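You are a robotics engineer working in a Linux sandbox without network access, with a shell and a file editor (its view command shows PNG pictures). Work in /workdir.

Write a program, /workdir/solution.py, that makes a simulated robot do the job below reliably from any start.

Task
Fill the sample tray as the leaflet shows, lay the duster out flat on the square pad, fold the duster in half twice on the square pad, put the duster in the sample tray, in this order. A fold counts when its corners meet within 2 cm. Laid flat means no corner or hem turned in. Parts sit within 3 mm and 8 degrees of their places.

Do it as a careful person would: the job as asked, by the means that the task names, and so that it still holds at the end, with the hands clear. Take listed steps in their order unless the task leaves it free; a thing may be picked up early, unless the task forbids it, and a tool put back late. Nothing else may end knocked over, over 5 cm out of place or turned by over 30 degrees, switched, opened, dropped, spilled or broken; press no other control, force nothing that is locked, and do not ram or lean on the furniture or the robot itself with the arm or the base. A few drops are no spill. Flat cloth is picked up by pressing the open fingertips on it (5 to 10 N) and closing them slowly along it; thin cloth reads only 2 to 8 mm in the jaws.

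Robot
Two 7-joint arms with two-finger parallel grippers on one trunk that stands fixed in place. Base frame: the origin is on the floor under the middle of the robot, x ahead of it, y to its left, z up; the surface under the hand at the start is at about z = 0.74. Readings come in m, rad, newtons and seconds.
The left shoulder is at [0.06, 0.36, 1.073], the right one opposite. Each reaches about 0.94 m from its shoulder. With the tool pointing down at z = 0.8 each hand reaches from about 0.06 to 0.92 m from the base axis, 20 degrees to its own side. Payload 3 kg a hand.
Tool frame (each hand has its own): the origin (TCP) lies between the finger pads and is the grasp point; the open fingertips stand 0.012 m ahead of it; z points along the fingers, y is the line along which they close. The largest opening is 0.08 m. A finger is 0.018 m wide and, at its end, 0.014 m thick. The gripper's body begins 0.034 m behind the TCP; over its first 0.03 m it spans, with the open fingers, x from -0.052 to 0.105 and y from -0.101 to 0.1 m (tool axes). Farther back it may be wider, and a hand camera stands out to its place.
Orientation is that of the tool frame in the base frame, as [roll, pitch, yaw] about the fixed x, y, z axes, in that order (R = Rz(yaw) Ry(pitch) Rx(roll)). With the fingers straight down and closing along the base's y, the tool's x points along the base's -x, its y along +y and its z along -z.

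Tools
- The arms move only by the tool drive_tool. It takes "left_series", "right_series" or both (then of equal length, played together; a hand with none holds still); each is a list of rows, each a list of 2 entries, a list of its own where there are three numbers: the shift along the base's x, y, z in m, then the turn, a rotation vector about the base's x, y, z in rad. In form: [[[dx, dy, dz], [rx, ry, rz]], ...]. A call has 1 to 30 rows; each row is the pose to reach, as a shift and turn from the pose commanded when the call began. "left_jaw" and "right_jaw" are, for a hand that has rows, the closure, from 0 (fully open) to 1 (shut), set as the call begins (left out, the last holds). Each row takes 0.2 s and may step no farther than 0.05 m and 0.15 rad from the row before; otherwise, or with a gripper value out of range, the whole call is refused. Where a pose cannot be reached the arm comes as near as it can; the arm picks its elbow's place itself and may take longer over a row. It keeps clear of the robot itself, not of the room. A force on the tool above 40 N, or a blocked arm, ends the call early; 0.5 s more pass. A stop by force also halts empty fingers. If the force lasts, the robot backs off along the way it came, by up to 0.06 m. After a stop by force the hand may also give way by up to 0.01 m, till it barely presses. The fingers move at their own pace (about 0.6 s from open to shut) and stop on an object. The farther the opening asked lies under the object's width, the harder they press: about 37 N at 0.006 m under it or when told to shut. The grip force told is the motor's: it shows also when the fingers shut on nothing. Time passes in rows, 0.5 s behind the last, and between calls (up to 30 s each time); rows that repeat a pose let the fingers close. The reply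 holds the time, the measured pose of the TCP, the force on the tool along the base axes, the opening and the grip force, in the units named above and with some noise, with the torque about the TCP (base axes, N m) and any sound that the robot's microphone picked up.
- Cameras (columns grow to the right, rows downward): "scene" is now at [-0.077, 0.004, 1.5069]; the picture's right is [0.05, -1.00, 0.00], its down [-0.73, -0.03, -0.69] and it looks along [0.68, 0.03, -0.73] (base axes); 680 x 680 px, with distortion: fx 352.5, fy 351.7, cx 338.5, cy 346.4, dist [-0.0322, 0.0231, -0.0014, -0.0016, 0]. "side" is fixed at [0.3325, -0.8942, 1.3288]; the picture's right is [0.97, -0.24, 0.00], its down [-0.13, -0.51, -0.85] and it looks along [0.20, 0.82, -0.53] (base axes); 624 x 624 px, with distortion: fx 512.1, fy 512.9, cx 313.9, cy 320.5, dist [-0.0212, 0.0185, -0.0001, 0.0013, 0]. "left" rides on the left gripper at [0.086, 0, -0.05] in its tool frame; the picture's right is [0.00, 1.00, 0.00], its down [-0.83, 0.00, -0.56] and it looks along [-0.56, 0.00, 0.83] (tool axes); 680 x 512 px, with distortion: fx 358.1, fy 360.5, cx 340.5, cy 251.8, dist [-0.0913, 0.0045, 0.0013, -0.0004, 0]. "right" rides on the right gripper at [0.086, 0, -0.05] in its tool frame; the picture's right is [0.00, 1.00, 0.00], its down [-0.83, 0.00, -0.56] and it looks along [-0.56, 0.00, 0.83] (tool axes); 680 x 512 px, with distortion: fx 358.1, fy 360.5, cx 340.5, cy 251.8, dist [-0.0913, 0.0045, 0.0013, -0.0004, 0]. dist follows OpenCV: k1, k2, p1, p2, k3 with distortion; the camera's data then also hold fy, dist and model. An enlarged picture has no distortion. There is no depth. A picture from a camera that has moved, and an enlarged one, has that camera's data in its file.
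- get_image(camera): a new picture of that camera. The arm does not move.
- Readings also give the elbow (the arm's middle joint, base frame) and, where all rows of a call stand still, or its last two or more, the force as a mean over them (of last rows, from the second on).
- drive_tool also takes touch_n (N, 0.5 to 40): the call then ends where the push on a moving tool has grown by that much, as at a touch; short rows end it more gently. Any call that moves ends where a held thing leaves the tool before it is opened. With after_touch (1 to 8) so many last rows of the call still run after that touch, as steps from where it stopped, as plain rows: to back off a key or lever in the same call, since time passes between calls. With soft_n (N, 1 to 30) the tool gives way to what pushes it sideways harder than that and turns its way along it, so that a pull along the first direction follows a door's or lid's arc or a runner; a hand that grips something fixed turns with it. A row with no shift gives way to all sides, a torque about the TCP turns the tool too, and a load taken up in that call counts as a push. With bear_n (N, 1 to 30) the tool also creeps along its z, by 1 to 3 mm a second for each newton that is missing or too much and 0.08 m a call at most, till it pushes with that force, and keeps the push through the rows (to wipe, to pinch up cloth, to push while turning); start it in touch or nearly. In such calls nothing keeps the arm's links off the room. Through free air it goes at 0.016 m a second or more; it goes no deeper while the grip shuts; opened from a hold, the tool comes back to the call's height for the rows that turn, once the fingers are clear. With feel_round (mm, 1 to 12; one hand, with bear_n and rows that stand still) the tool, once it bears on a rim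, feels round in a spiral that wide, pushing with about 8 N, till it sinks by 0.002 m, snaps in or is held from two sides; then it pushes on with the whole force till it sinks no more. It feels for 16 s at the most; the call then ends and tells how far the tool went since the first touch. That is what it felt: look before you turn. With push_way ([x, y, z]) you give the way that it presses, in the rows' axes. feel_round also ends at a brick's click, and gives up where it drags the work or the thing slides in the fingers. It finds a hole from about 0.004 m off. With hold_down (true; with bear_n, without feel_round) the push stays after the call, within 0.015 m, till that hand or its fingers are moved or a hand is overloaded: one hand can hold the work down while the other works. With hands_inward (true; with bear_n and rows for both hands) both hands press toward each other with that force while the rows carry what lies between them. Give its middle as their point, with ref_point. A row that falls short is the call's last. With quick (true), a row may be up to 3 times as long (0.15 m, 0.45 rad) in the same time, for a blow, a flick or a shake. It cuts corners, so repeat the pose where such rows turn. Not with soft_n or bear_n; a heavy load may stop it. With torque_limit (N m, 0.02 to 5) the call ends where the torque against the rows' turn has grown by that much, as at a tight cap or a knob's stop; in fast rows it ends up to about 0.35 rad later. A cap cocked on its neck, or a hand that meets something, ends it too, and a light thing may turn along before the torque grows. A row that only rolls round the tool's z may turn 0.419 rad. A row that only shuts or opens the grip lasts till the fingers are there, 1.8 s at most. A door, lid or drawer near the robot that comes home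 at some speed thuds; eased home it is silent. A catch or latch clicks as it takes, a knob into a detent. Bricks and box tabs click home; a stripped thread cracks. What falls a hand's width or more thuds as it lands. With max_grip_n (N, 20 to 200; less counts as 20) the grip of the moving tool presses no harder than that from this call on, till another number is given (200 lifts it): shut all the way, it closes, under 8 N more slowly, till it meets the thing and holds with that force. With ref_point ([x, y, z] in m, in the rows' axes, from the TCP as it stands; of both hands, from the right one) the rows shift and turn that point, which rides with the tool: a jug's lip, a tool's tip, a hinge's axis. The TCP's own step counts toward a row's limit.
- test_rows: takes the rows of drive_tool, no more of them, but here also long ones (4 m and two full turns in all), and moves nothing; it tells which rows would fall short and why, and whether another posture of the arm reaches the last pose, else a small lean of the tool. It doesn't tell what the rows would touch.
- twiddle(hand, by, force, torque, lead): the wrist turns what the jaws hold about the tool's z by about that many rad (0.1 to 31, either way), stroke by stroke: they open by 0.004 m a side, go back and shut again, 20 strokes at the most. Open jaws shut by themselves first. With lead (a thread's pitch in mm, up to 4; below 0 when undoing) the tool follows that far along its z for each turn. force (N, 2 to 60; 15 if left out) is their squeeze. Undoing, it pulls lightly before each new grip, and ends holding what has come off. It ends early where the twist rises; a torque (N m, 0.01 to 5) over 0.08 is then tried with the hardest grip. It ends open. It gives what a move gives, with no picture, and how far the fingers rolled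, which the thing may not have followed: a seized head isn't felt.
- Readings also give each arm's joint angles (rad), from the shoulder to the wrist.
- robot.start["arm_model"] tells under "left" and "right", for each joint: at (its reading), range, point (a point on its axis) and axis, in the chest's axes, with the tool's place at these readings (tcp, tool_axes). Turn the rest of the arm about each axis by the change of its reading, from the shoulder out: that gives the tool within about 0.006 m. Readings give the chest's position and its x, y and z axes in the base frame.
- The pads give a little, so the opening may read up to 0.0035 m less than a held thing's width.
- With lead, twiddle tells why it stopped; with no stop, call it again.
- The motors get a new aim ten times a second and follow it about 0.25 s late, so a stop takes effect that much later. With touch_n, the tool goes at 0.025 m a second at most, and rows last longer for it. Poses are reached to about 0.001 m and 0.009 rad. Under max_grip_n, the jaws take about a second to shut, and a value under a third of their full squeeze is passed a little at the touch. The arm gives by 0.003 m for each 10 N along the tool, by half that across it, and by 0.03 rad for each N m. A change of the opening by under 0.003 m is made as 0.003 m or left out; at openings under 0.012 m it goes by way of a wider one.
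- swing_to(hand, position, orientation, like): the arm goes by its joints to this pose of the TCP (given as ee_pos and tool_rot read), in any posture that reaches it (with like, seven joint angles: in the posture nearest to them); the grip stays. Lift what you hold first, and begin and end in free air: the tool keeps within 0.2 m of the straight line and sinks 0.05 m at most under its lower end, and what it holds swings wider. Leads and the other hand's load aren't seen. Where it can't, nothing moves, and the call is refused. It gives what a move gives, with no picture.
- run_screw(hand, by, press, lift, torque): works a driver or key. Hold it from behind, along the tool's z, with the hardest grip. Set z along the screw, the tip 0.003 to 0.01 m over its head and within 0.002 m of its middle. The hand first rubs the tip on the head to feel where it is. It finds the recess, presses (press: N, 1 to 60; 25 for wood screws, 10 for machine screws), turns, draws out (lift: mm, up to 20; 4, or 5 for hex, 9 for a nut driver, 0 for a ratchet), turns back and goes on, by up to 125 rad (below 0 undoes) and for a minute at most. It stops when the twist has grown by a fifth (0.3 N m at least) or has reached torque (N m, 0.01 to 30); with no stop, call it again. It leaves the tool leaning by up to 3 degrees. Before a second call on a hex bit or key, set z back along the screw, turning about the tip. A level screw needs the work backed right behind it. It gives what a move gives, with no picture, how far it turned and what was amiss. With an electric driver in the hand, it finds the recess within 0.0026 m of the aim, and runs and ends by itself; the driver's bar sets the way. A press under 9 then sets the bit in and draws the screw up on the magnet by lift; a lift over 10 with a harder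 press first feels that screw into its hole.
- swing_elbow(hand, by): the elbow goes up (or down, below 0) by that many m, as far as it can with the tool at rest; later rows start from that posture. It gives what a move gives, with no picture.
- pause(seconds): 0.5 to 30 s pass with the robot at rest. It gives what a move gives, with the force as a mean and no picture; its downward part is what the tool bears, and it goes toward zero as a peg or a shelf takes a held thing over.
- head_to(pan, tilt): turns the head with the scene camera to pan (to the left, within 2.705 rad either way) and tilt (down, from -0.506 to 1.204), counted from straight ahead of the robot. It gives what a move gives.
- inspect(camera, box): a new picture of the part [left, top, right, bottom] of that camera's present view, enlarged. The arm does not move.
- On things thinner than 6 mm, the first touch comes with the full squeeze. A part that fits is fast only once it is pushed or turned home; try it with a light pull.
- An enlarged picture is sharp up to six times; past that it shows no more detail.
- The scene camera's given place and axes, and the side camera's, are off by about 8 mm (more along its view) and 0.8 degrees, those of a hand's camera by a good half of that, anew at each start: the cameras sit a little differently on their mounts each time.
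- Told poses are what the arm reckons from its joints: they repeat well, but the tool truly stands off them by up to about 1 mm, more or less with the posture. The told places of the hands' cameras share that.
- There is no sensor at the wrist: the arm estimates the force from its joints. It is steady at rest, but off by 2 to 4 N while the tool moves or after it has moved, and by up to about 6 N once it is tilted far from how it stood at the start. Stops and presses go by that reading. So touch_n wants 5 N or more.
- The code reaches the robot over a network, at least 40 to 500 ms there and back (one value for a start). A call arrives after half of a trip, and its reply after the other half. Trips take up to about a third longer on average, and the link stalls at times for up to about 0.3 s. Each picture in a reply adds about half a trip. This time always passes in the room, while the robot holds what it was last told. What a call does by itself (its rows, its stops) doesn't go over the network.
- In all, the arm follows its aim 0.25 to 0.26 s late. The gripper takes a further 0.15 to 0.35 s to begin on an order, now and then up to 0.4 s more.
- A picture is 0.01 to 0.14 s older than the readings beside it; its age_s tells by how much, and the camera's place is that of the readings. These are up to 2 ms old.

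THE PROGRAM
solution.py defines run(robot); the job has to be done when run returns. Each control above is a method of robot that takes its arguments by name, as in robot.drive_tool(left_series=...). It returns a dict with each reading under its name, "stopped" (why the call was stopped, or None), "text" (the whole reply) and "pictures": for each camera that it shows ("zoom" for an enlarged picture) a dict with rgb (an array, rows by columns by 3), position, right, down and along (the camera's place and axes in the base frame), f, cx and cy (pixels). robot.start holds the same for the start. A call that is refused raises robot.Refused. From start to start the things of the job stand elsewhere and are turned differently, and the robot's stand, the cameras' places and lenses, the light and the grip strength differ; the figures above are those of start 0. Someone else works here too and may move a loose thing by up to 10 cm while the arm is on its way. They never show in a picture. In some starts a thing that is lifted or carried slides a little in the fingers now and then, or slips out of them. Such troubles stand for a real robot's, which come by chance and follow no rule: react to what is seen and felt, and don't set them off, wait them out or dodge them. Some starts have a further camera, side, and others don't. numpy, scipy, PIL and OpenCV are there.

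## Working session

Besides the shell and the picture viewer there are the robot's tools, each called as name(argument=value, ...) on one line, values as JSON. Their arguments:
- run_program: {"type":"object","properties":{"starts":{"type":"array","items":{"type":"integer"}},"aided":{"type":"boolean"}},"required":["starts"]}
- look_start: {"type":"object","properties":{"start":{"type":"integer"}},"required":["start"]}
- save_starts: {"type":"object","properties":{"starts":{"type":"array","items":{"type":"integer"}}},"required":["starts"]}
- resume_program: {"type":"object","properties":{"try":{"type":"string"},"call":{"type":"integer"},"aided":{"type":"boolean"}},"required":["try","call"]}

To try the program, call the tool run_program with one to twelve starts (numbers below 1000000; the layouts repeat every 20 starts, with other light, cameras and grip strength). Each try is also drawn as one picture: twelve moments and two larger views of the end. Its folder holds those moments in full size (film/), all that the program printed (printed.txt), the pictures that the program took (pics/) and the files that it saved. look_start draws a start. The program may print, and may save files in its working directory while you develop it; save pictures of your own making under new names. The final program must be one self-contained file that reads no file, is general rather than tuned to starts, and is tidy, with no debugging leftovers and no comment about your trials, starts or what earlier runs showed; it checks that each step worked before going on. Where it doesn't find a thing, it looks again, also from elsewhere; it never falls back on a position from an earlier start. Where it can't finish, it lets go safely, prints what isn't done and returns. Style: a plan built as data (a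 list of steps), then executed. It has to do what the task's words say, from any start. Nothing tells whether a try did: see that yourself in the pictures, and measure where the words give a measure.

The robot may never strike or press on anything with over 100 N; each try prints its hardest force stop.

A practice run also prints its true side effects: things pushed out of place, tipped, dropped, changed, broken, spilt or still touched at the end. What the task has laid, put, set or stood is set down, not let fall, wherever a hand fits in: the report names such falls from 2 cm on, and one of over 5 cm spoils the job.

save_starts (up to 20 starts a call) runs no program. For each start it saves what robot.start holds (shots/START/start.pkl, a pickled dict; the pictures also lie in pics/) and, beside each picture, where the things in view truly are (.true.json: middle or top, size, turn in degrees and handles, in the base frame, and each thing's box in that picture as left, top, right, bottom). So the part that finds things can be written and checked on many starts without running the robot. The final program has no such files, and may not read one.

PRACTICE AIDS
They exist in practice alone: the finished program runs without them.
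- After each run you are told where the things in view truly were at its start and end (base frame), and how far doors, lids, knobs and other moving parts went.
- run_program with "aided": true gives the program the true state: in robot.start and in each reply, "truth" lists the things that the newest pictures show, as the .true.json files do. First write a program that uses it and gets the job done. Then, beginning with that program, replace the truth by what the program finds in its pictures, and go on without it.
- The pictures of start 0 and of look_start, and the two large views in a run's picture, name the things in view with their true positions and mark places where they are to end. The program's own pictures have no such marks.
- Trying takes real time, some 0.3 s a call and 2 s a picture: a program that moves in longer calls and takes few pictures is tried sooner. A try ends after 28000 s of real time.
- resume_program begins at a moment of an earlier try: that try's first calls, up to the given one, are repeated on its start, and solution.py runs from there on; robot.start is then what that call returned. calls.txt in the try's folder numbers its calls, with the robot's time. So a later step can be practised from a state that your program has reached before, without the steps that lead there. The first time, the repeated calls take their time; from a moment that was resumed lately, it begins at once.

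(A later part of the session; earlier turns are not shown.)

View /workdir/view/a.png

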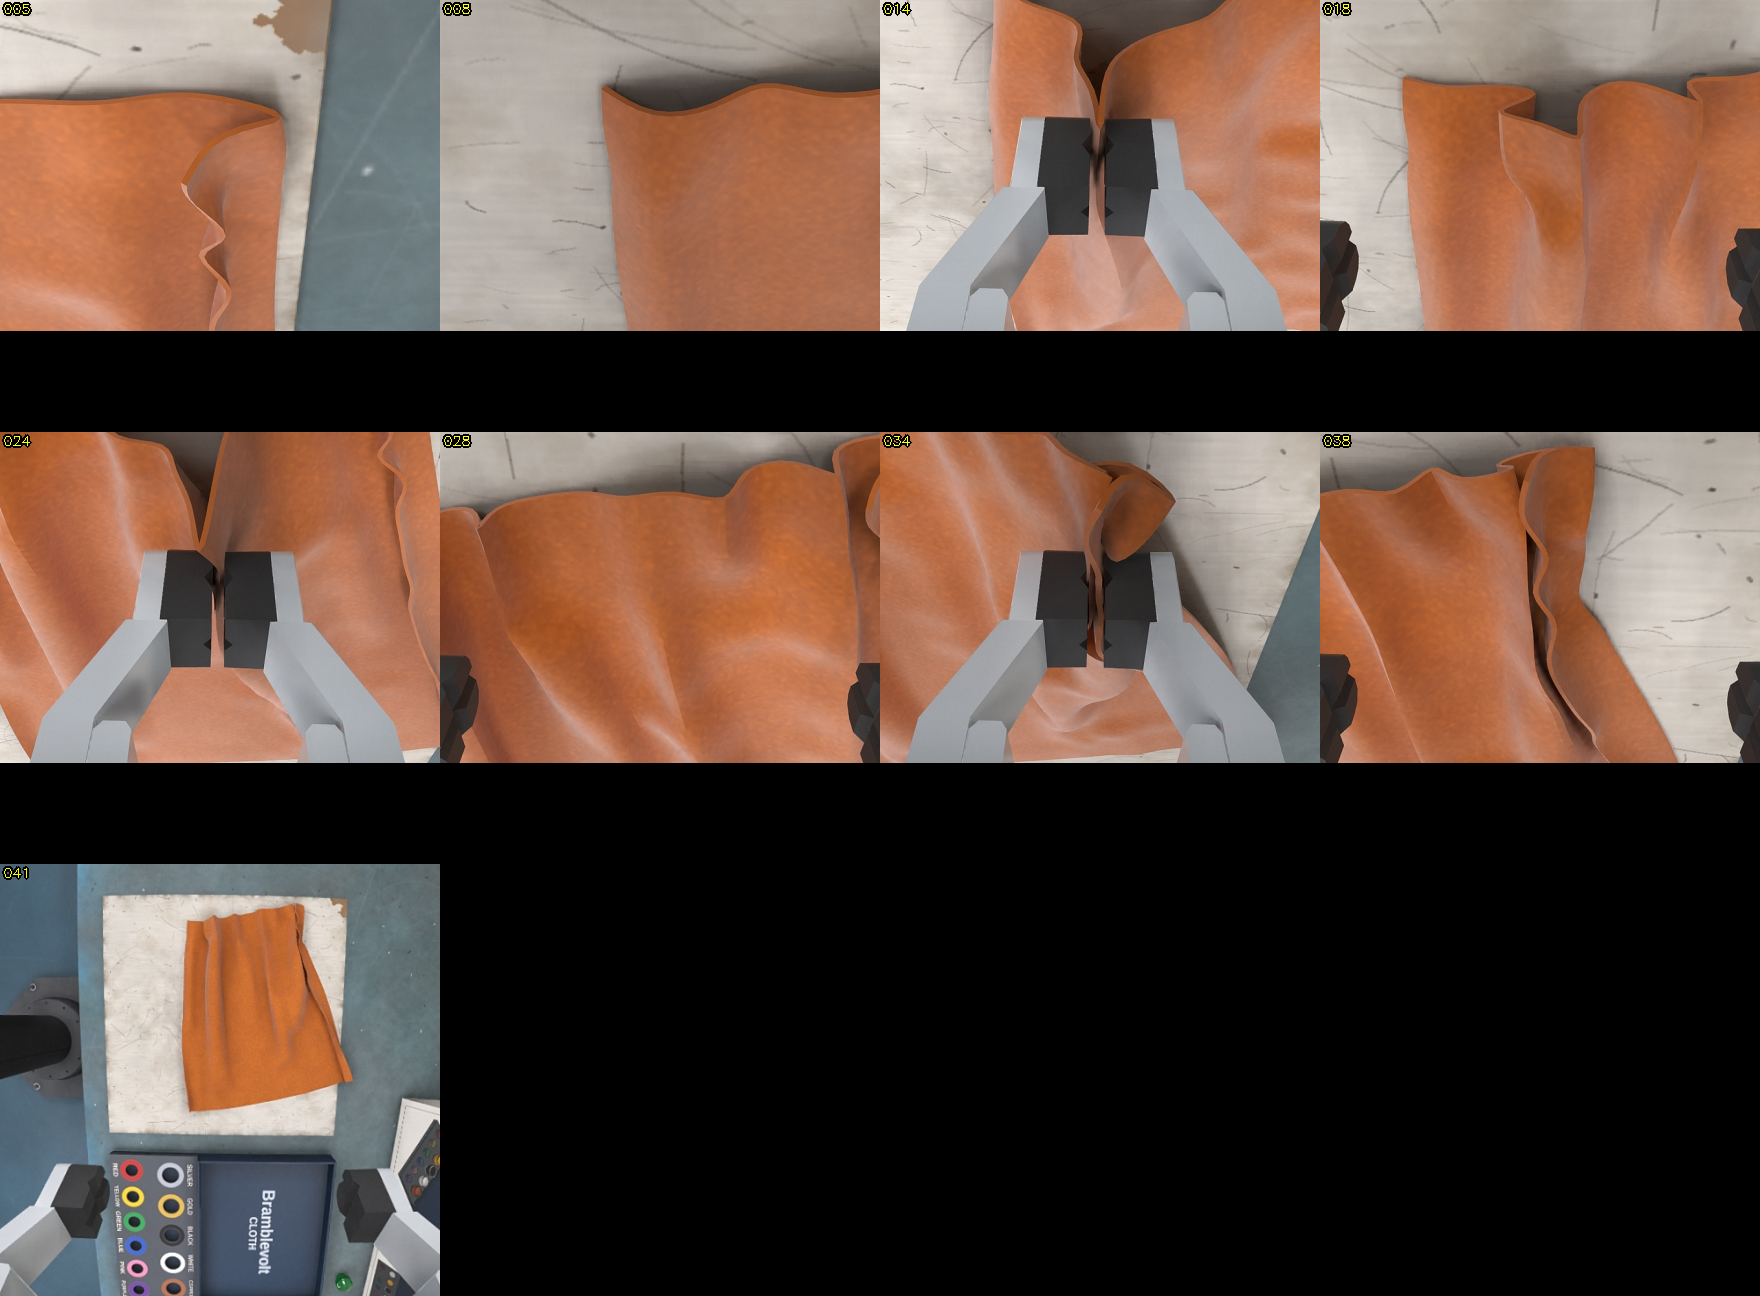

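```bash
cd /workdir; ls; ls src dev; wc -l src/*.py; cat src/a_base.py
```

```text
dev
pics
runs
shots
solution.py
src
start0
view
dev:
cal0.pkl
cal11.pkl
cal13.pkl
cal18.pkl
cal3.pkl
cal5.pkl
cal7.pkl
cal9.pkl
calL0.pkl
calL11.pkl
calL13.pkl
calL18.pkl
calL3.pkl
calL5.pkl
calL7.pkl
calL9.pkl
calR0.pkl
calR11.pkl
calR13.pkl
calR18.pkl
calR3.pkl
calR5.pkl
calR7.pkl
calR9.pkl
ctx.py
devlib.py
e1.py
e2.py
e3.py
e4.py
e5.py
e6.py
e7.py
geo1.py
geo2.py
last.sh
ld.py
lib0.py
lib1.py
looks.py
mk.sh
mont.py
pics.py
rs.sh
summ.py
t1.py
t2.py
t3.py
x.py

src:
a_base.py
b_see.py
c_things.py
d_survey.py
f_shape.py
g_cloth.py
  280 src/a_base.py
   62 src/b_see.py
  176 src/c_things.py
   78 src/d_survey.py
   91 src/f_shape.py
  191 src/g_cloth.py
  878 total
"""Fill the sample tray, lay the duster flat, fold it twice and put it in the tray."""
from collections import namedtuple

import cv2
import numpy as np
from scipy import ndimage, optimize
from scipy.spatial.transform import Rotation

HANDS = ("left", "right")
SHOULDER = {"left": np.array([0.06, 0.36, 1.073]), "right": np.array([0.06, -0.36, 1.073])}
OUTWARD = {"left": 1, "right": -1}
MAX_OPENING = 0.08
FINGERTIP = 0.012
CAMERA_MOUNT = np.array([0.086, 0.0, -0.05])
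CAMERA_TILT = np.arctan2(0.563, 0.8265)
FINGERS_DOWN = Rotation.from_matrix(np.diag([-1.0, 1.0, -1.0]))
UP = np.array([0.0, 0.0, 1.0])
TABLE_Z = 0.74


class Trouble(Exception):
    """A step did not work out."""


# ---------------------------------------------------------------- geometry

def unit(v):
    v = np.asarray(v, float)
    return v / max(np.linalg.norm(v), 1e-12)


def heading(angle):
    return np.array([np.cos(angle), np.sin(angle)])


def bearing(v):
    return float(np.arctan2(v[1], v[0]))


def normal(v):
    return np.array([-v[1], v[0]])


def distance(a, b):
    return float(np.linalg.norm(np.asarray(a) - np.asarray(b)))


def nearest_angle(angle, to, period=2 * np.pi):
    return (angle - to + period / 2) % period - period / 2 + to


def at_height(xy, z):
    xy = np.asarray(xy, float)[..., :2]
    return np.concatenate([xy, np.broadcast_to(z, xy.shape[:-1])[..., None]], -1)


def placed(points, frame):
    """Points of a thing's own frame in the base frame; frame is (x, y, yaw)."""
    c, s = np.cos(frame[2]), np.sin(frame[2])
    return np.asarray(points, float) @ np.array([[c, s], [-s, c]]) + np.asarray(frame[:2])


class Pose(namedtuple("Pose", "position yaw lean")):
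    """A tool pose: yaw 0 has the camera toward the robot, lean is the way the wrist is tipped (rad)."""

    def __new__(cls, position, yaw=0.0, lean=(0.0, 0.0)):
        return super().__new__(cls, np.array(position, float), float(yaw), np.array(lean, float))

    @property
    def rotation(self):
        tip = Rotation.from_rotvec([-self.lean[1], self.lean[0], 0.0])
        return tip * Rotation.from_euler("z", self.yaw) * FINGERS_DOWN

    def at(self, position):
        return Pose(position, self.yaw, self.lean)

    def shifted(self, shift):
        return self.at(self.position + shift)

    def level(self, z):
        return self.at(at_height(self.position, z))

    def toward(self, other, part):
        return Pose(*(a + (b - a) * part for a, b in zip(self, other)))


def easy_yaw(hand, position):
    """The yaw in the middle of the wrist's range at this place."""
    return bearing(np.asarray(position)[:2] - SHOULDER[hand][:2]) - OUTWARD[hand] * np.pi / 4


def arm_span(hand, pose):
    """How far the wrist's middle stands from the shoulder."""
    axis = pose.rotation.apply(UP)
    flange = pose.position - 0.207 * axis - SHOULDER[hand]
    along = flange @ axis
    return float(np.hypot(np.linalg.norm(flange - along * axis) - 0.088, along))


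def in_reach(hand, pose):
    return 0.215 < arm_span(hand, pose) < 0.704 and abs(pose.yaw - easy_yaw(hand, pose.position)) < 2.65


def eased(hand, pose, axis=None, most=0.7):
    """The pose, leaned as little as it takes to come within reach (only along axis, if given), or None."""
    way = unit(SHOULDER[hand][:2] - pose.position[:2]) if axis is None else axis
    leaned = (Pose(pose.position, pose.yaw, pose.lean + way * amount * sign)
              for amount in np.arange(0, most + 0.01, 0.05) for sign in (1, -1))
    return next((option for option in leaned if in_reach(hand, option)), None)


def looking_pose(target, height, yaw=0.0, slant=0.0):
    """The pose from which a hand's camera looks at target, slant rad off the vertical."""
    pose = Pose(target, yaw, heading(yaw) * (CAMERA_TILT - slant))
    along = pose.rotation.apply([-np.sin(CAMERA_TILT), 0.0, np.cos(CAMERA_TILT)])
    return pose.shifted(-along * height - pose.rotation.apply(CAMERA_MOUNT))


# ---------------------------------------------------------------- pictures

class View:
    """A picture with its camera; error is the mount's shift and turn in the camera's own axes."""

    def __init__(self, picture, error=np.zeros(6)):
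        self.picture = picture
        self.rgb = picture["rgb"]
        axes = np.column_stack([picture["right"], picture["down"], picture["along"]])
        self.position = np.asarray(picture["position"]) + axes @ error[:3]
        self.axes = axes @ Rotation.from_rotvec(error[3:]).as_matrix()
        self.focus = np.array([picture["f"], picture.get("fy", picture["f"])])
        self.middle = np.array([picture["cx"], picture["cy"]])
        self.dist = np.asarray(picture.get("dist", np.zeros(5)), float)
        self.size = np.array(self.rgb.shape[1::-1])

    def _distort(self, q):
        k1, k2, p1, p2, k3 = self.dist
        x, y = q[..., 0], q[..., 1]
        r2 = np.minimum(x * x + y * y, 3.0)
        gain = 1 + r2 * (k1 + r2 * (k2 + r2 * k3))
        return np.stack([x * gain + 2 * p1 * x * y + p2 * (r2 + 2 * x * x),
                         y * gain + 2 * p2 * x * y + p1 * (r2 + 2 * y * y)], -1)

    def project(self, points):
        local = (np.asarray(points, float) - self.position) @ self.axes
        return self._distort(local[..., :2] / np.maximum(local[..., 2:], 1e-4)) * self.focus + self.middle

    def on_plane(self, pixels, z):
        seen = (np.asarray(pixels, float) - self.middle) / self.focus
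        q = seen.copy()
        for _ in range(12):
            q += seen - self._distort(q)
        rays = at_height(q, 1.0) @ self.axes.T
        return self.position[:2] + rays[..., :2] * ((z - self.position[2]) / rays[..., 2:])

    def shows(self, points, margin=2):
        pixels = self.project(points)
        return np.all((pixels >= margin) & (pixels <= self.size - 1 - margin), -1)

    def sample(self, points, image=None):
        """The picture's values at a grid (rows, columns, 3) of points."""
        pixels = self.project(points).clip(-9, 4000).astype(np.float32)
        image = self.rgb.astype(np.float32) if image is None else image
        return cv2.remap(image, pixels[..., 0], pixels[..., 1], cv2.INTER_LINEAR, borderMode=cv2.BORDER_REPLICATE)


class Grid:
    """A map of a level plane: rows run along x, columns along y."""

    def __init__(self, middle, half, cell):
        self.cell = cell
        self.origin = np.asarray(middle, float)[:2] - half
        self.shape = tuple(np.round(2 * np.broadcast_to(half, 2) / cell).astype(int) + 1)

    def points(self, z):
        return at_height(self.place(np.moveaxis(np.indices(self.shape), 0, -1)), z)

    def place(self, index):
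        return self.origin + np.asarray(index) * self.cell

    def index(self, xy):
        return (np.asarray(xy)[..., :2] - self.origin) / self.cell


# ---------------------------------------------------------------- the robot

class Body:
    """The robot's controls in terms of poses, with its newest readings."""

    def __init__(self, robot):
        self.robot = robot
        self.readings = dict(robot.start)
        self.pictures = dict(robot.start["pictures"])
        self.camera_error = {camera: np.zeros(6) for camera in HANDS + ("scene",)}

    def call(self, control, **arguments):
        try:
            reply = getattr(self.robot, control)(**arguments)
        except self.robot.Refused as refusal:
            raise Trouble(f"{control} was refused: {refusal}") from refusal
        self.readings.update(reply)
        return reply

    def pose(self, hand):
        position = self.readings[hand + "_ee_pos"]
        rotation = Rotation.from_euler("xyz", self.readings[hand + "_tool_rot"])
        wrist = -rotation.apply(UP)
        lean = unit(wrist[:2]) * np.arccos(np.clip(wrist[2], -1, 1))
        twist = Pose(position, 0.0, lean).rotation.inv() * rotation
        return Pose(position, nearest_angle(-twist.as_rotvec()[2], easy_yaw(hand, position)), lean)

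    def opening(self, hand):
        return self.readings[hand + "_opening"]

    def force(self, hand):
        return np.array(self.readings[hand + "_wrist_force"])

    def drive(self, routes, step=0.045, turn=0.14, opening=None, settle=0, **options):
        """Take each hand through its list of poses; tells whether all rows were played."""
        rows = {hand: [self.pose(hand)] for hand in routes}
        for goals in zip(*routes.values()):
            legs = [(rows[hand][-1], goal) for hand, goal in zip(routes, goals)]
            count = max(1, *(int(np.ceil(max(
                distance(a.position, b.position) / step,
                np.hypot(a.yaw - b.yaw, distance(a.lean, b.lean)) / turn))) for a, b in legs))
            for hand, (a, b) in zip(routes, legs):
                rows[hand] += [a.toward(b, (i + 1) / count) for i in range(count)]
        rows = {hand: poses + poses[-1:] * settle for hand, poses in rows.items()}
        for first in range(0, len(next(iter(rows.values()))) - 1, 30):
            arguments = dict(options)
            for hand, poses in rows.items():
                origin = poses[first]
                arguments[hand + "_series"] = [
                    [(pose.position - origin.position).tolist(),
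                     (pose.rotation * origin.rotation.inv()).as_rotvec().tolist()]
                    for pose in poses[first + 1:first + 31]]
                if opening is not None and first == 0:
                    arguments[hand + "_jaw"] = 1 - opening / MAX_OPENING
            reply = self.call("drive_tool", **arguments)
            if reply["stopped"] or any(
                    distance(self.pose(hand).position, poses[:first + 31][-1].position) > 0.012
                    for hand, poses in rows.items()):
                return False
        return True

    def move(self, hand, *poses, **options):
        return self.drive({hand: poses}, **options)

    def stay(self, hands, rows=1, opening=None, **options):
        """Stand still while the fingers move or the tool bears down."""
        for hand in hands:
            options[hand + "_series"] = [[[0.0] * 3, [0.0] * 3]] * rows
            if opening is not None:
                options[hand + "_jaw"] = 1 - opening / MAX_OPENING
        return self.call("drive_tool", **options)

    def view(self, camera):
        self.pictures[camera] = self.call("get_image", camera=camera)["pictures"][camera]
        return View(self.pictures[camera], self.camera_error[camera])

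    def camera(self, camera):
        """The camera as it stands now, with its last picture."""
        picture = dict(self.pictures[camera])
        if camera in HANDS:
            pose = self.pose(camera)
            sine, cosine = np.sin(CAMERA_TILT), np.cos(CAMERA_TILT)
            right, down, along = pose.rotation.apply([[0, 1, 0], [-cosine, 0, -sine], [-sine, 0, cosine]])
            picture.update(position=pose.position + pose.rotation.apply(CAMERA_MOUNT),
                           right=right, down=down, along=along)
        return View(picture, self.camera_error[camera])

    def close_up(self, camera, point, radius):
        """An enlarged picture of what lies within radius of point."""
        now = self.camera(camera)
        zoom = np.clip(now.size[1] * distance(point, now.position) / (2 * radius * now.focus[0]), 1.05, 5.9)
        half = now.size / zoom / 2
        middle = np.clip(now.project(point), half, now.size - half)
        box = [int(v) for v in np.concatenate([middle - half, middle + half])]
        return View(self.call("inspect", camera=camera, box=box)["pictures"]["zoom"], self.camera_error[camera])
```

```bash
cd /workdir; cat src/b_see.py src/c_things.py
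```

```text
# ---------------------------------------------------------------- seeing shapes

def lab(rgb):
    """Lightness and the two colour axes, on one scale."""
    return cv2.cvtColor(np.clip(rgb, 0, 255).astype(np.float32) / 255, cv2.COLOR_RGB2Lab)


def edge_field(image, blur=1.0, full=2.0):
    """Edges as complex numbers: the angle is twice the gradient's, the size rises to 1 with contrast."""
    smooth = cv2.GaussianBlur(lab(image), (0, 0), blur)
    slope = cv2.Sobel(smooth, cv2.CV_32F, 0, 1) / 8 + 1j * cv2.Sobel(smooth, cv2.CV_32F, 1, 0) / 8
    field = (slope ** 2).sum(-1)
    return field / (np.abs(field) + full ** 2)


def circle_votes(field, radius):
    """For each cell, how well a circle of that radius (in cells) round it lies on edges: 1 at best."""
    reach = int(radius + 3)
    offset = np.arange(-reach, reach + 1)[:, None] + 1j * np.arange(-reach, reach + 1)
    weight = np.exp(-0.5 * ((np.abs(offset) - radius) / 0.8) ** 2)
    kernel = weight / weight.sum() * np.exp(2j * np.angle(offset))
    return sum(cv2.filter2D(np.float32(part(field)), -1, np.float32(part(kernel)), borderType=cv2.BORDER_CONSTANT)
               for part in (np.real, np.imag))


def peak(values):
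    return np.array(np.unravel_index(np.argmax(values), values.shape))


def edge_points(view, points, normals, z, span):
    """The sharpest edge within span of each point, along its normal, and its contrast."""
    offsets = np.linspace(-span, span, 41)
    strips = lab(view.sample(at_height(points[:, None] + normals[:, None] * offsets[:, None], z)))
    slope = np.linalg.norm(ndimage.gaussian_filter1d(strips, 2.0, axis=1, order=1), axis=-1)
    rows, best = np.arange(len(points)), slope[:, 1:-1].argmax(1) + 1
    before, top, after = (slope[rows, best + i] for i in (-1, 0, 1))
    fine = np.clip(0.5 * (after - before) / np.maximum(2 * top - before - after, 1e-6), -1, 1)
    contrast = np.linalg.norm(strips[:, :4].mean(1) - strips[:, -4:].mean(1), axis=-1)
    return points + normals * (offsets[best] + fine * span / 20)[:, None], contrast


def fit_circle(view, middle, z, radius, span=0.0012):
    """Middle and radius of the circle near the given one, and the share of its edge that fits."""
    normals = heading(np.linspace(0, 2 * np.pi, 90, endpoint=False)).T
    circle = np.array([*middle[:2], radius])
    for _ in range(2):
        edge, _ = edge_points(view, circle[:2] + normals * circle[2], normals, z, span)
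        fit = optimize.least_squares(lambda c: np.linalg.norm(edge - c[:2], axis=1) - c[2], circle,
                                     loss="cauchy", f_scale=span / 6, x_scale=0.001)
        circle = fit.x
    return circle[:2], circle[2], float(np.mean(np.abs(fit.fun) < span / 4))


def find_circle(view, near, z, radius, within, cell=0.0005):
    """The middle of the best circle of that radius within some distance of a place, and its votes."""
    grid = Grid(near, within + radius + 4 * cell, cell)
    points = grid.points(z)
    votes = circle_votes(edge_field(view.sample(points)) * view.shows(points), radius / cell)
    votes[np.linalg.norm(points[..., :2] - near[:2], axis=-1) > within] = -1
    return grid.place(peak(votes)), float(votes.max())


# ---------------------------------------------------------------- the things of the job

Kind = namedtuple("Kind", "name radius rim height grip ring row pitch")
REFLECTOR = Kind("reflector", radius=0.0188, rim=0.0287, height=0.029, grip=0.026, ring=0.0202, row=-0.076, pitch=0.052)
LENS = Kind("lens", radius=0.0133, rim=0.018, height=0.021, grip=0.0215, ring=0.0171, row=-0.135, pitch=0.044)
Part = namedtuple("Part", "name kind hole hue")

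# The leaflet's two steps, each row from the tray's right to its left, with the hue (degrees) of the colours.
LEAFLET_STEPS = (
    (REFLECTOR, (("copper", 52), ("white", None), ("black", None), ("gold", 80), ("silver", None))),
    (LENS, (("purple", 312), ("pink", 350), ("blue", 290), ("green", 143), ("yellow", 90), ("red", 36))),
)
PARTS = tuple(Part(f"{colour} {kind.name}", kind, (kind.row, kind.pitch * (i - (len(row) - 1) / 2)), hue)
              for kind, row in LEAFLET_STEPS for i, (colour, hue) in enumerate(row))
HOLES = np.array([part.hole for part in PARTS])

TRAY_HALF = np.array([0.168, 0.135])
BAY_MIDDLE, BAY_HALF = np.array([0.0665, 0.0]), np.array([0.0965, 0.130])
TRAY_FLOOR_Z, TRAY_PLATE_Z, TRAY_WALL_Z = TABLE_Z + 0.005, TABLE_Z + 0.012, TABLE_Z + 0.028
PAD_HALF, PAD_Z = 0.168, TABLE_Z + 0.002
LEAFLET_DEPTH, LEAFLET_WIDTH, LEAFLET_HEIGHT = 0.193, 0.42, 0.265
SQUARE = np.array([[-1.0, -1.0], [1.0, -1.0], [1.0, 1.0], [-1.0, 1.0]])
WORK_MIDDLE, WORK_HALF = np.array([0.62, -0.05]), np.array([0.45, 0.75])


def outline(corners, count, closed=True):
    """Points along the sides of an anticlockwise polygon, with their outward normals."""
    ends = np.roll(corners, -1, 0) if closed else corners[1:]
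    along = np.linspace(0.04, 0.96, count)[:, None]
    points = np.concatenate([a + (b - a) * along for a, b in zip(corners, ends)])
    return points, np.concatenate([np.tile(-normal(unit(b - a)), (count, 1)) for a, b in zip(corners, ends)])


def shifted_map(values, cells):
    shift = np.float32([[1, 0, -cells[1]], [0, 1, -cells[0]]])
    return cv2.warpAffine(values, shift, values.shape[::-1], flags=cv2.INTER_NEAREST)


def best_frame(grid, yaws, score):
    """The frame (x, y, yaw) with the highest score; score gives a map for each yaw."""
    top, cell, yaw = max(((values.max(), tuple(peak(values)), yaw) for yaw in yaws for values in [score(yaw)]))
    return np.array([*grid.place(cell), yaw]), float(top)


def spot_tray(view):
    """The tray's frame, by its row of coloured rings, or None."""
    grid = Grid(WORK_MIDDLE, WORK_HALF, 0.003)
    points = grid.points(TRAY_PLATE_Z)
    colour = lab(view.sample(points)) * view.shows(points)[..., None]
    chroma = ndimage.gaussian_filter(colour[..., 1] + 1j * colour[..., 2], 3.0)
    coloured = [part for part in PARTS if part.hue is not None]
    turned = [chroma * np.exp(-1j * np.radians(part.hue)) for part in coloured]
    likeness = [np.float32(np.clip(c.real - np.abs(c.imag), -8, 12)) for c in turned]

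    def score(yaw):
        return sum(shifted_map(values, placed(part.hole, (0, 0, yaw)) / grid.cell)
                   for part, values in zip(coloured, likeness)) / len(coloured)

    frame, top = best_frame(grid, np.radians(np.arange(-90, 91, 3)), score)
    return frame if top > 6 else None


def match_rings(view, near):
    """The tray's frame within about 0.12 m of a guess, by the pattern of its rings, or None."""
    grid = Grid(near, 0.26, 0.0015)
    points = grid.points(TRAY_PLATE_Z)
    field = edge_field(view.sample(points)) * view.shows(points)
    votes = {kind: cv2.GaussianBlur(circle_votes(field, kind.ring / grid.cell).clip(0, 0.5), (0, 0), 1.0)
             for kind in (REFLECTOR, LENS)}

    def score(yaw):
        return sum(shifted_map(votes[part.kind], placed(part.hole, (0, 0, yaw)) / grid.cell)
                   for part in PARTS) / len(PARTS)

    frame, top = best_frame(grid, near[2] + np.radians(np.arange(-24, 24.1, 1.0)), score)
    return frame if top > 0.17 else None


def spot_pad(view, middle=WORK_MIDDLE, half=WORK_HALF):
    """The pad's frame, as a pale square on the darker table, or None."""
    grid = Grid(middle, half, 0.004)
    points = grid.points(PAD_Z)
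    light = cv2.GaussianBlur(lab(view.sample(points))[..., 0], (0, 0), 1.0)
    light[~view.shows(points)] = np.nan
    edge, normals = outline(SQUARE * PAD_HALF, 9)

    def score(yaw):
        inner, outer = (placed(edge + normals * side, (0, 0, yaw)) / grid.cell for side in (-0.009, 0.009))
        return sum(np.nan_to_num(np.clip(shifted_map(light, a) - shifted_map(light, b), -15, 15))
                   for a, b in zip(inner, outer)) / len(edge)

    frame, top = best_frame(grid, np.radians(np.arange(-45, 45, 3)), score)
    return frame if top > 9 else None


def spot_leaflet(view):
    """The frame of the middle of the leaflet's lower edge, as a pale leaning board, or None."""
    light = cv2.GaussianBlur(lab(view.rgb)[..., 0], (0, 0), 0.8)
    length = np.hypot(LEAFLET_DEPTH, LEAFLET_HEIGHT)
    corners = np.array([[length, 0.5], [0, 0.5], [0, -0.5], [length, -0.5], [length, 0.5]]) * [1, LEAFLET_WIDTH]
    edge, normals = outline(corners, 10, closed=False)
    weight = np.where(edge[:, 0] < 0.08, 3.0, 1.0)

    def search(grid, yaws, side):
        def lightness(board, yaw):
            spots = at_height(placed(board * [LEAFLET_DEPTH / length, 1], (0, 0, yaw)),
                              TABLE_Z + 0.003 + board[:, 0] * LEAFLET_HEIGHT / length)
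            return view.sample(grid.points(0.0).reshape(-1, 1, 3) + spots, light)

        def score(yaw):
            step = lightness(edge - normals * side, yaw) - lightness(edge + normals * side, yaw)
            return (np.clip(step, -15, 15) @ weight / weight.sum()).reshape(grid.shape)

        return best_frame(grid, yaws, score)

    frame, _ = search(Grid(WORK_MIDDLE + [0.15, 0], WORK_HALF * 0.8, 0.008), np.radians(np.arange(-32, 33, 4)), 0.009)
    frame, top = search(Grid(frame, 0.02, 0.002), frame[2] + np.radians(np.arange(-4, 4.1, 0.5)), 0.005)
    return frame if top > 7 else None


def see_rings(view, near):
    """The tray's rings that show, as their places in the tray's frame and their pixels."""
    tray, places, pixels = match_rings(view, near), [], []
    for part in PARTS if tray is not None else ():
        middle = placed(part.hole, tray)
        if view.shows(at_height(middle, TRAY_PLATE_Z), 15):
            middle, votes = find_circle(view, middle, TRAY_PLATE_Z, part.kind.ring, 0.005)
            middle, radius, share = fit_circle(view, middle, TRAY_PLATE_Z, part.kind.ring)
            if votes > 0.15 and share > 0.6 and abs(radius - part.kind.ring) < 0.0015:
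                places.append(part.hole)
                pixels.append(view.project(at_height(middle, TRAY_PLATE_Z)))
    return np.array(places), np.array(pixels)


def see_pad_corners(view, near):
    """The pad's corners, as their places in the pad's frame and their pixels."""
    pad = spot_pad(view, near, 0.33)
    if pad is None:
        return [], []
    corners = placed(SQUARE * PAD_HALF, pad)
    for span in (0.014, 0.005):
        lines = []
        for a, b in zip(corners, np.roll(corners, -1, 0)):
            points, normals = outline(np.array([a, b]), 60, closed=False)
            edge, contrast = edge_points(view, points, normals, PAD_Z, span)
            edge = edge[(contrast > 12) & view.shows(at_height(edge, PAD_Z), 4)]
            if len(edge) < 15:
                return [], []
            lines.append(fit_line(edge, 0.001))
        corners = np.array([crossing(lines[i - 1], lines[i]) for i in range(4)])
    return SQUARE * PAD_HALF, view.project(at_height(corners, PAD_Z))


def fit_line(points, slack):
    """A point on the line that most of the points follow, and its direction."""
    half = len(points) // 2
    gaps = [np.abs((points - a) @ normal(unit(b - a))) for a, b in zip(points[:half], points[half:])]
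    close = points[min(gaps, key=lambda gap: np.minimum(gap, slack).sum()) < slack]
    return close.mean(0), np.linalg.svd(close - close.mean(0))[2][0]


def crossing(first, second):
    return first[0] + first[1] * np.linalg.lstsq(
        np.column_stack([first[1], -second[1]]), second[0] - first[0], rcond=None)[0][0]


def calibrate(sightings, frame, z):
    """A camera's mount error and a thing's frame, from (picture, places, pixels) of its marks, or None."""
    def misfit(x):
        return np.concatenate([(View(picture, x[:6]).on_plane(pixels, z) - placed(places, x[6:])).ravel()
                               for picture, places, pixels in sightings] + [x[:6] * 0.02])

    fit = optimize.least_squares(misfit, np.r_[np.zeros(6), frame], loss="soft_l1", f_scale=0.0005, x_scale=0.001)
    return (fit.x[:6], fit.x[6:]) if np.percentile(np.abs(fit.fun), 80) < 0.001 else None
```

```bash
cd /workdir; cat src/d_survey.py src/f_shape.py
```

```text
# ---------------------------------------------------------------- getting one's bearings

class Job:
    """The robot and what it has found out so far."""

    def __init__(self, robot):
        self.body = Body(robot)
        self.tray = self.pad = self.leaflet = None


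def rise(job, hands, z):
    """Lift those of the hands that are under z straight up."""
    low = {hand: [job.body.pose(hand).level(z)] for hand in hands if job.body.pose(hand).position[2] < z - 0.005}
    if low:
        job.body.drive(low)


def resting_pose(hand):
    position = [0.38, OUTWARD[hand] * 0.60, 1.03]
    return Pose(position, -OUTWARD[hand] * 0.7)


def park(job, *hands):
    away = [hand for hand in hands if distance(job.body.pose(hand).position, resting_pose(hand).position) > 0.02]
    if away:
        rise(job, away, 0.87)
        job.body.drive({hand: [resting_pose(hand)] for hand in away}, opening=MAX_OPENING)


def look_from(job, hand, pose):
    pose = eased(hand, pose)
    if pose is None or not job.body.move(hand, pose, opening=MAX_OPENING):
        raise Trouble(f"the {hand} camera cannot get to its viewpoint")
    return job.body.view(hand)


def find_furniture(job):
    """Find the tray, the pad and the leaflet roughly, with the head's camera."""
    park(job, *HANDS)
    for pan, tilt in ((0.0, 0.87), (-0.3, 0.8), (0.3, 0.8), (0.0, 1.0)):
        job.body.call("head_to", pan=pan, tilt=tilt)
        view = job.body.view("scene")
        found = spot_tray(view), spot_pad(view), spot_leaflet(view)
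        if all(frame is not None for frame in found):
            job.tray, job.pad, job.leaflet = found
            return
    raise Trouble("the tray, the pad and the leaflet are not all in sight")


def sight_marks(job, hand, see, frame, z, viewpoints):
    """Look at a thing from several sides, which tells both its frame and how the hand's camera sits."""
    sightings = []
    for target, height, yaw, slant in viewpoints:
        view = look_from(job, hand, looking_pose(at_height(placed(target, frame), z), height, yaw, slant))
        places, pixels = see(view, frame)
        if len(places) >= 4:
            sightings.append((view.picture, places, pixels))
    fit = calibrate(sightings, frame, z) if len(sightings) >= 3 else None
    if fit is None:
        raise Trouble(f"the views of the {hand} camera do not agree")
    job.body.camera_error[hand] = fit[0]
    return fit[1]


def measure_pad(job):
    park(job, "right")
    job.pad = sight_marks(job, "left", see_pad_corners, job.pad, PAD_Z, (
        ((0.0, 0.12), 0.38, 0.9, 0.15), ((0.05, 0.0), 0.38, 0.0, 0.15),
        ((-0.08, -0.03), 0.36, -1.5, 0.15), ((0.10, -0.03), 0.36, -1.5, 0.15)))


def measure_tray(job):
    park(job, "left")
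    job.tray = sight_marks(job, "right", see_rings, job.tray, TRAY_PLATE_Z, (
        ((-0.105, 0.0), 0.25, -1.1, 0.2), ((-0.09, 0.06), 0.22, 0.0, 0.25), ((-0.09, -0.07), 0.22, 0.0, 0.25),
        ((-0.09, 0.0), 0.22, 1.5, 0.25)))


# ---------------------------------------------------------------- seeing the duster

DUSTER_SIDE = 0.267
DUSTER_HUE = np.radians(54)
CLOTH_Z = TABLE_Z + 0.004
FINGERS_ROW, FINGERS_GAP = 0.70, (0.30, 0.68)
Corner = namedtuple("Corner", "place inward clean index")
Edge = namedtuple("Edge", "start end")


def orange_patch(view, grid, z):
    """The largest patch of the duster's colour on a grid, holes filled."""
    points = grid.points(z)
    colour = lab(cv2.GaussianBlur(view.sample(points), (0, 0), 0.8))
    chroma = (colour[..., 1] + 1j * colour[..., 2]) * np.exp(-1j * DUSTER_HUE)
    mask = (chroma.real - 2 * np.abs(chroma.imag) > 15) & view.shows(points)
    labels, count = ndimage.label(ndimage.binary_opening(ndimage.binary_closing(mask), iterations=2))
    if count == 0:
        return mask & False
    return ndimage.binary_fill_holes(labels == 1 + np.argmax(np.bincount(labels.ravel())[1:]))


def clear_of_fingers(view, points, margin=6):
    """Which points a hand's camera shows beside its own open fingers."""
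    column, row = np.moveaxis(view.project(points) / view.size, -1, 0)
    return view.shows(points, margin) & ((row < FINGERS_ROW) | ((column > FINGERS_GAP[0]) & (column < FINGERS_GAP[1])))


class Shape:
    """The duster's outline seen from above: points anticlockwise, a step apart."""

    STEP = 0.002

    def __init__(self, mask, grid):
        self.area = float(mask.sum()) * grid.cell ** 2
        self.middle = grid.place(np.argwhere(mask).mean(0))
        contour = max(cv2.findContours(np.uint8(mask), cv2.RETR_EXTERNAL, cv2.CHAIN_APPROX_NONE)[0], key=len)
        points = grid.place(ndimage.gaussian_filter1d(contour[:, 0, ::-1].astype(float), 1.5, axis=0, mode="wrap"))
        if cv2.contourArea(np.float32(points), oriented=True) < 0:
            points = points[::-1]
        points = np.vstack([points, points[:1]])
        run = np.r_[0, np.cumsum(np.linalg.norm(np.diff(points, axis=0), axis=1))]
        even = np.arange(0, run[-1], self.STEP)
        self.points = np.column_stack([np.interp(even, run, points[:, i]) for i in range(2)])
        self.corners = self._corners()

    def stretch(self, index, first, last):
        """The outline's points from first to last m on from an index (back, if below 0)."""
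        steps = np.arange(round(abs(first) / self.STEP), round(abs(last) / self.STEP) + 1) * int(np.sign(last))
        return self.points[(index + steps) % len(self.points)]

    def inward(self, index):
        return normal(unit(self.stretch(index, 0, 0.012)[-1] - self.stretch(index, 0, -0.012)[-1]))

    def _corners(self):
        """The outline's tips; clean is 1 for a sharp right angle between straight sides."""
        ahead, behind = ((np.roll(self.points, k, 0) - self.points) @ [1, 1j] for k in (-12, 12))
        angle = np.angle(behind / ahead) % (2 * np.pi)
        corners = []
        for index in np.flatnonzero((angle < 2.3) & (angle == ndimage.minimum_filter1d(angle, 21, mode="wrap"))):
            sides = [self.stretch(index, 0.008, way * 0.045) for way in (1, -1)]
            lines = [(side.mean(0), unit(side[len(side) // 2:].mean(0) - side[:len(side) // 2].mean(0)))
                     for side in sides]
            wobble = max(np.std(side @ normal(line[1])) for side, line in zip(sides, lines))
            blunt = distance(crossing(*lines), self.points[index])
            askew = np.arcsin(np.clip(lines[0][1] @ lines[1][1], -1, 1))
            clean = np.exp(-(askew / 0.35) ** 2 - (blunt / 0.008) ** 2 - (wobble / 0.0025) ** 2)
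            place = crossing(*lines) if blunt < 0.006 else self.points[index]
            corners.append(Corner(place, unit(lines[0][1] + lines[1][1]), float(clean), int(index)))
        return corners

    def straight_from(self, corner, way, slack=0.012):
        """The far end of the straight stretch of outline that leaves a corner, and its index."""
        side = self.stretch(corner.index, 0, way * 1.1 * DUSTER_SIDE) - corner.place
        reach = np.linalg.norm(side, axis=1)
        first = heading(bearing(corner.inward) - way * np.pi / 4)
        good = [i for i in range(10, len(side)) if reach[i] < DUSTER_SIDE + 0.01 and unit(side[i]) @ first > 0.9
                and np.abs(side[:i] @ normal(unit(side[i]))).max() < slack]
        last = max(good, key=lambda i: reach[i], default=10)
        return corner.place + side[last], (corner.index + way * last) % len(self.points)

    def farthest_from(self, place):
        return int(np.argmax(np.linalg.norm(self.points - place[:2], axis=1)))


def duster_shape(view, near, half=0.36, z=CLOTH_Z, cell=0.001):
    grid = Grid(near, half, cell)
    mask = orange_patch(view, grid, z)
    return Shape(mask, grid) if mask.sum() * cell ** 2 > 0.0012 else None
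```

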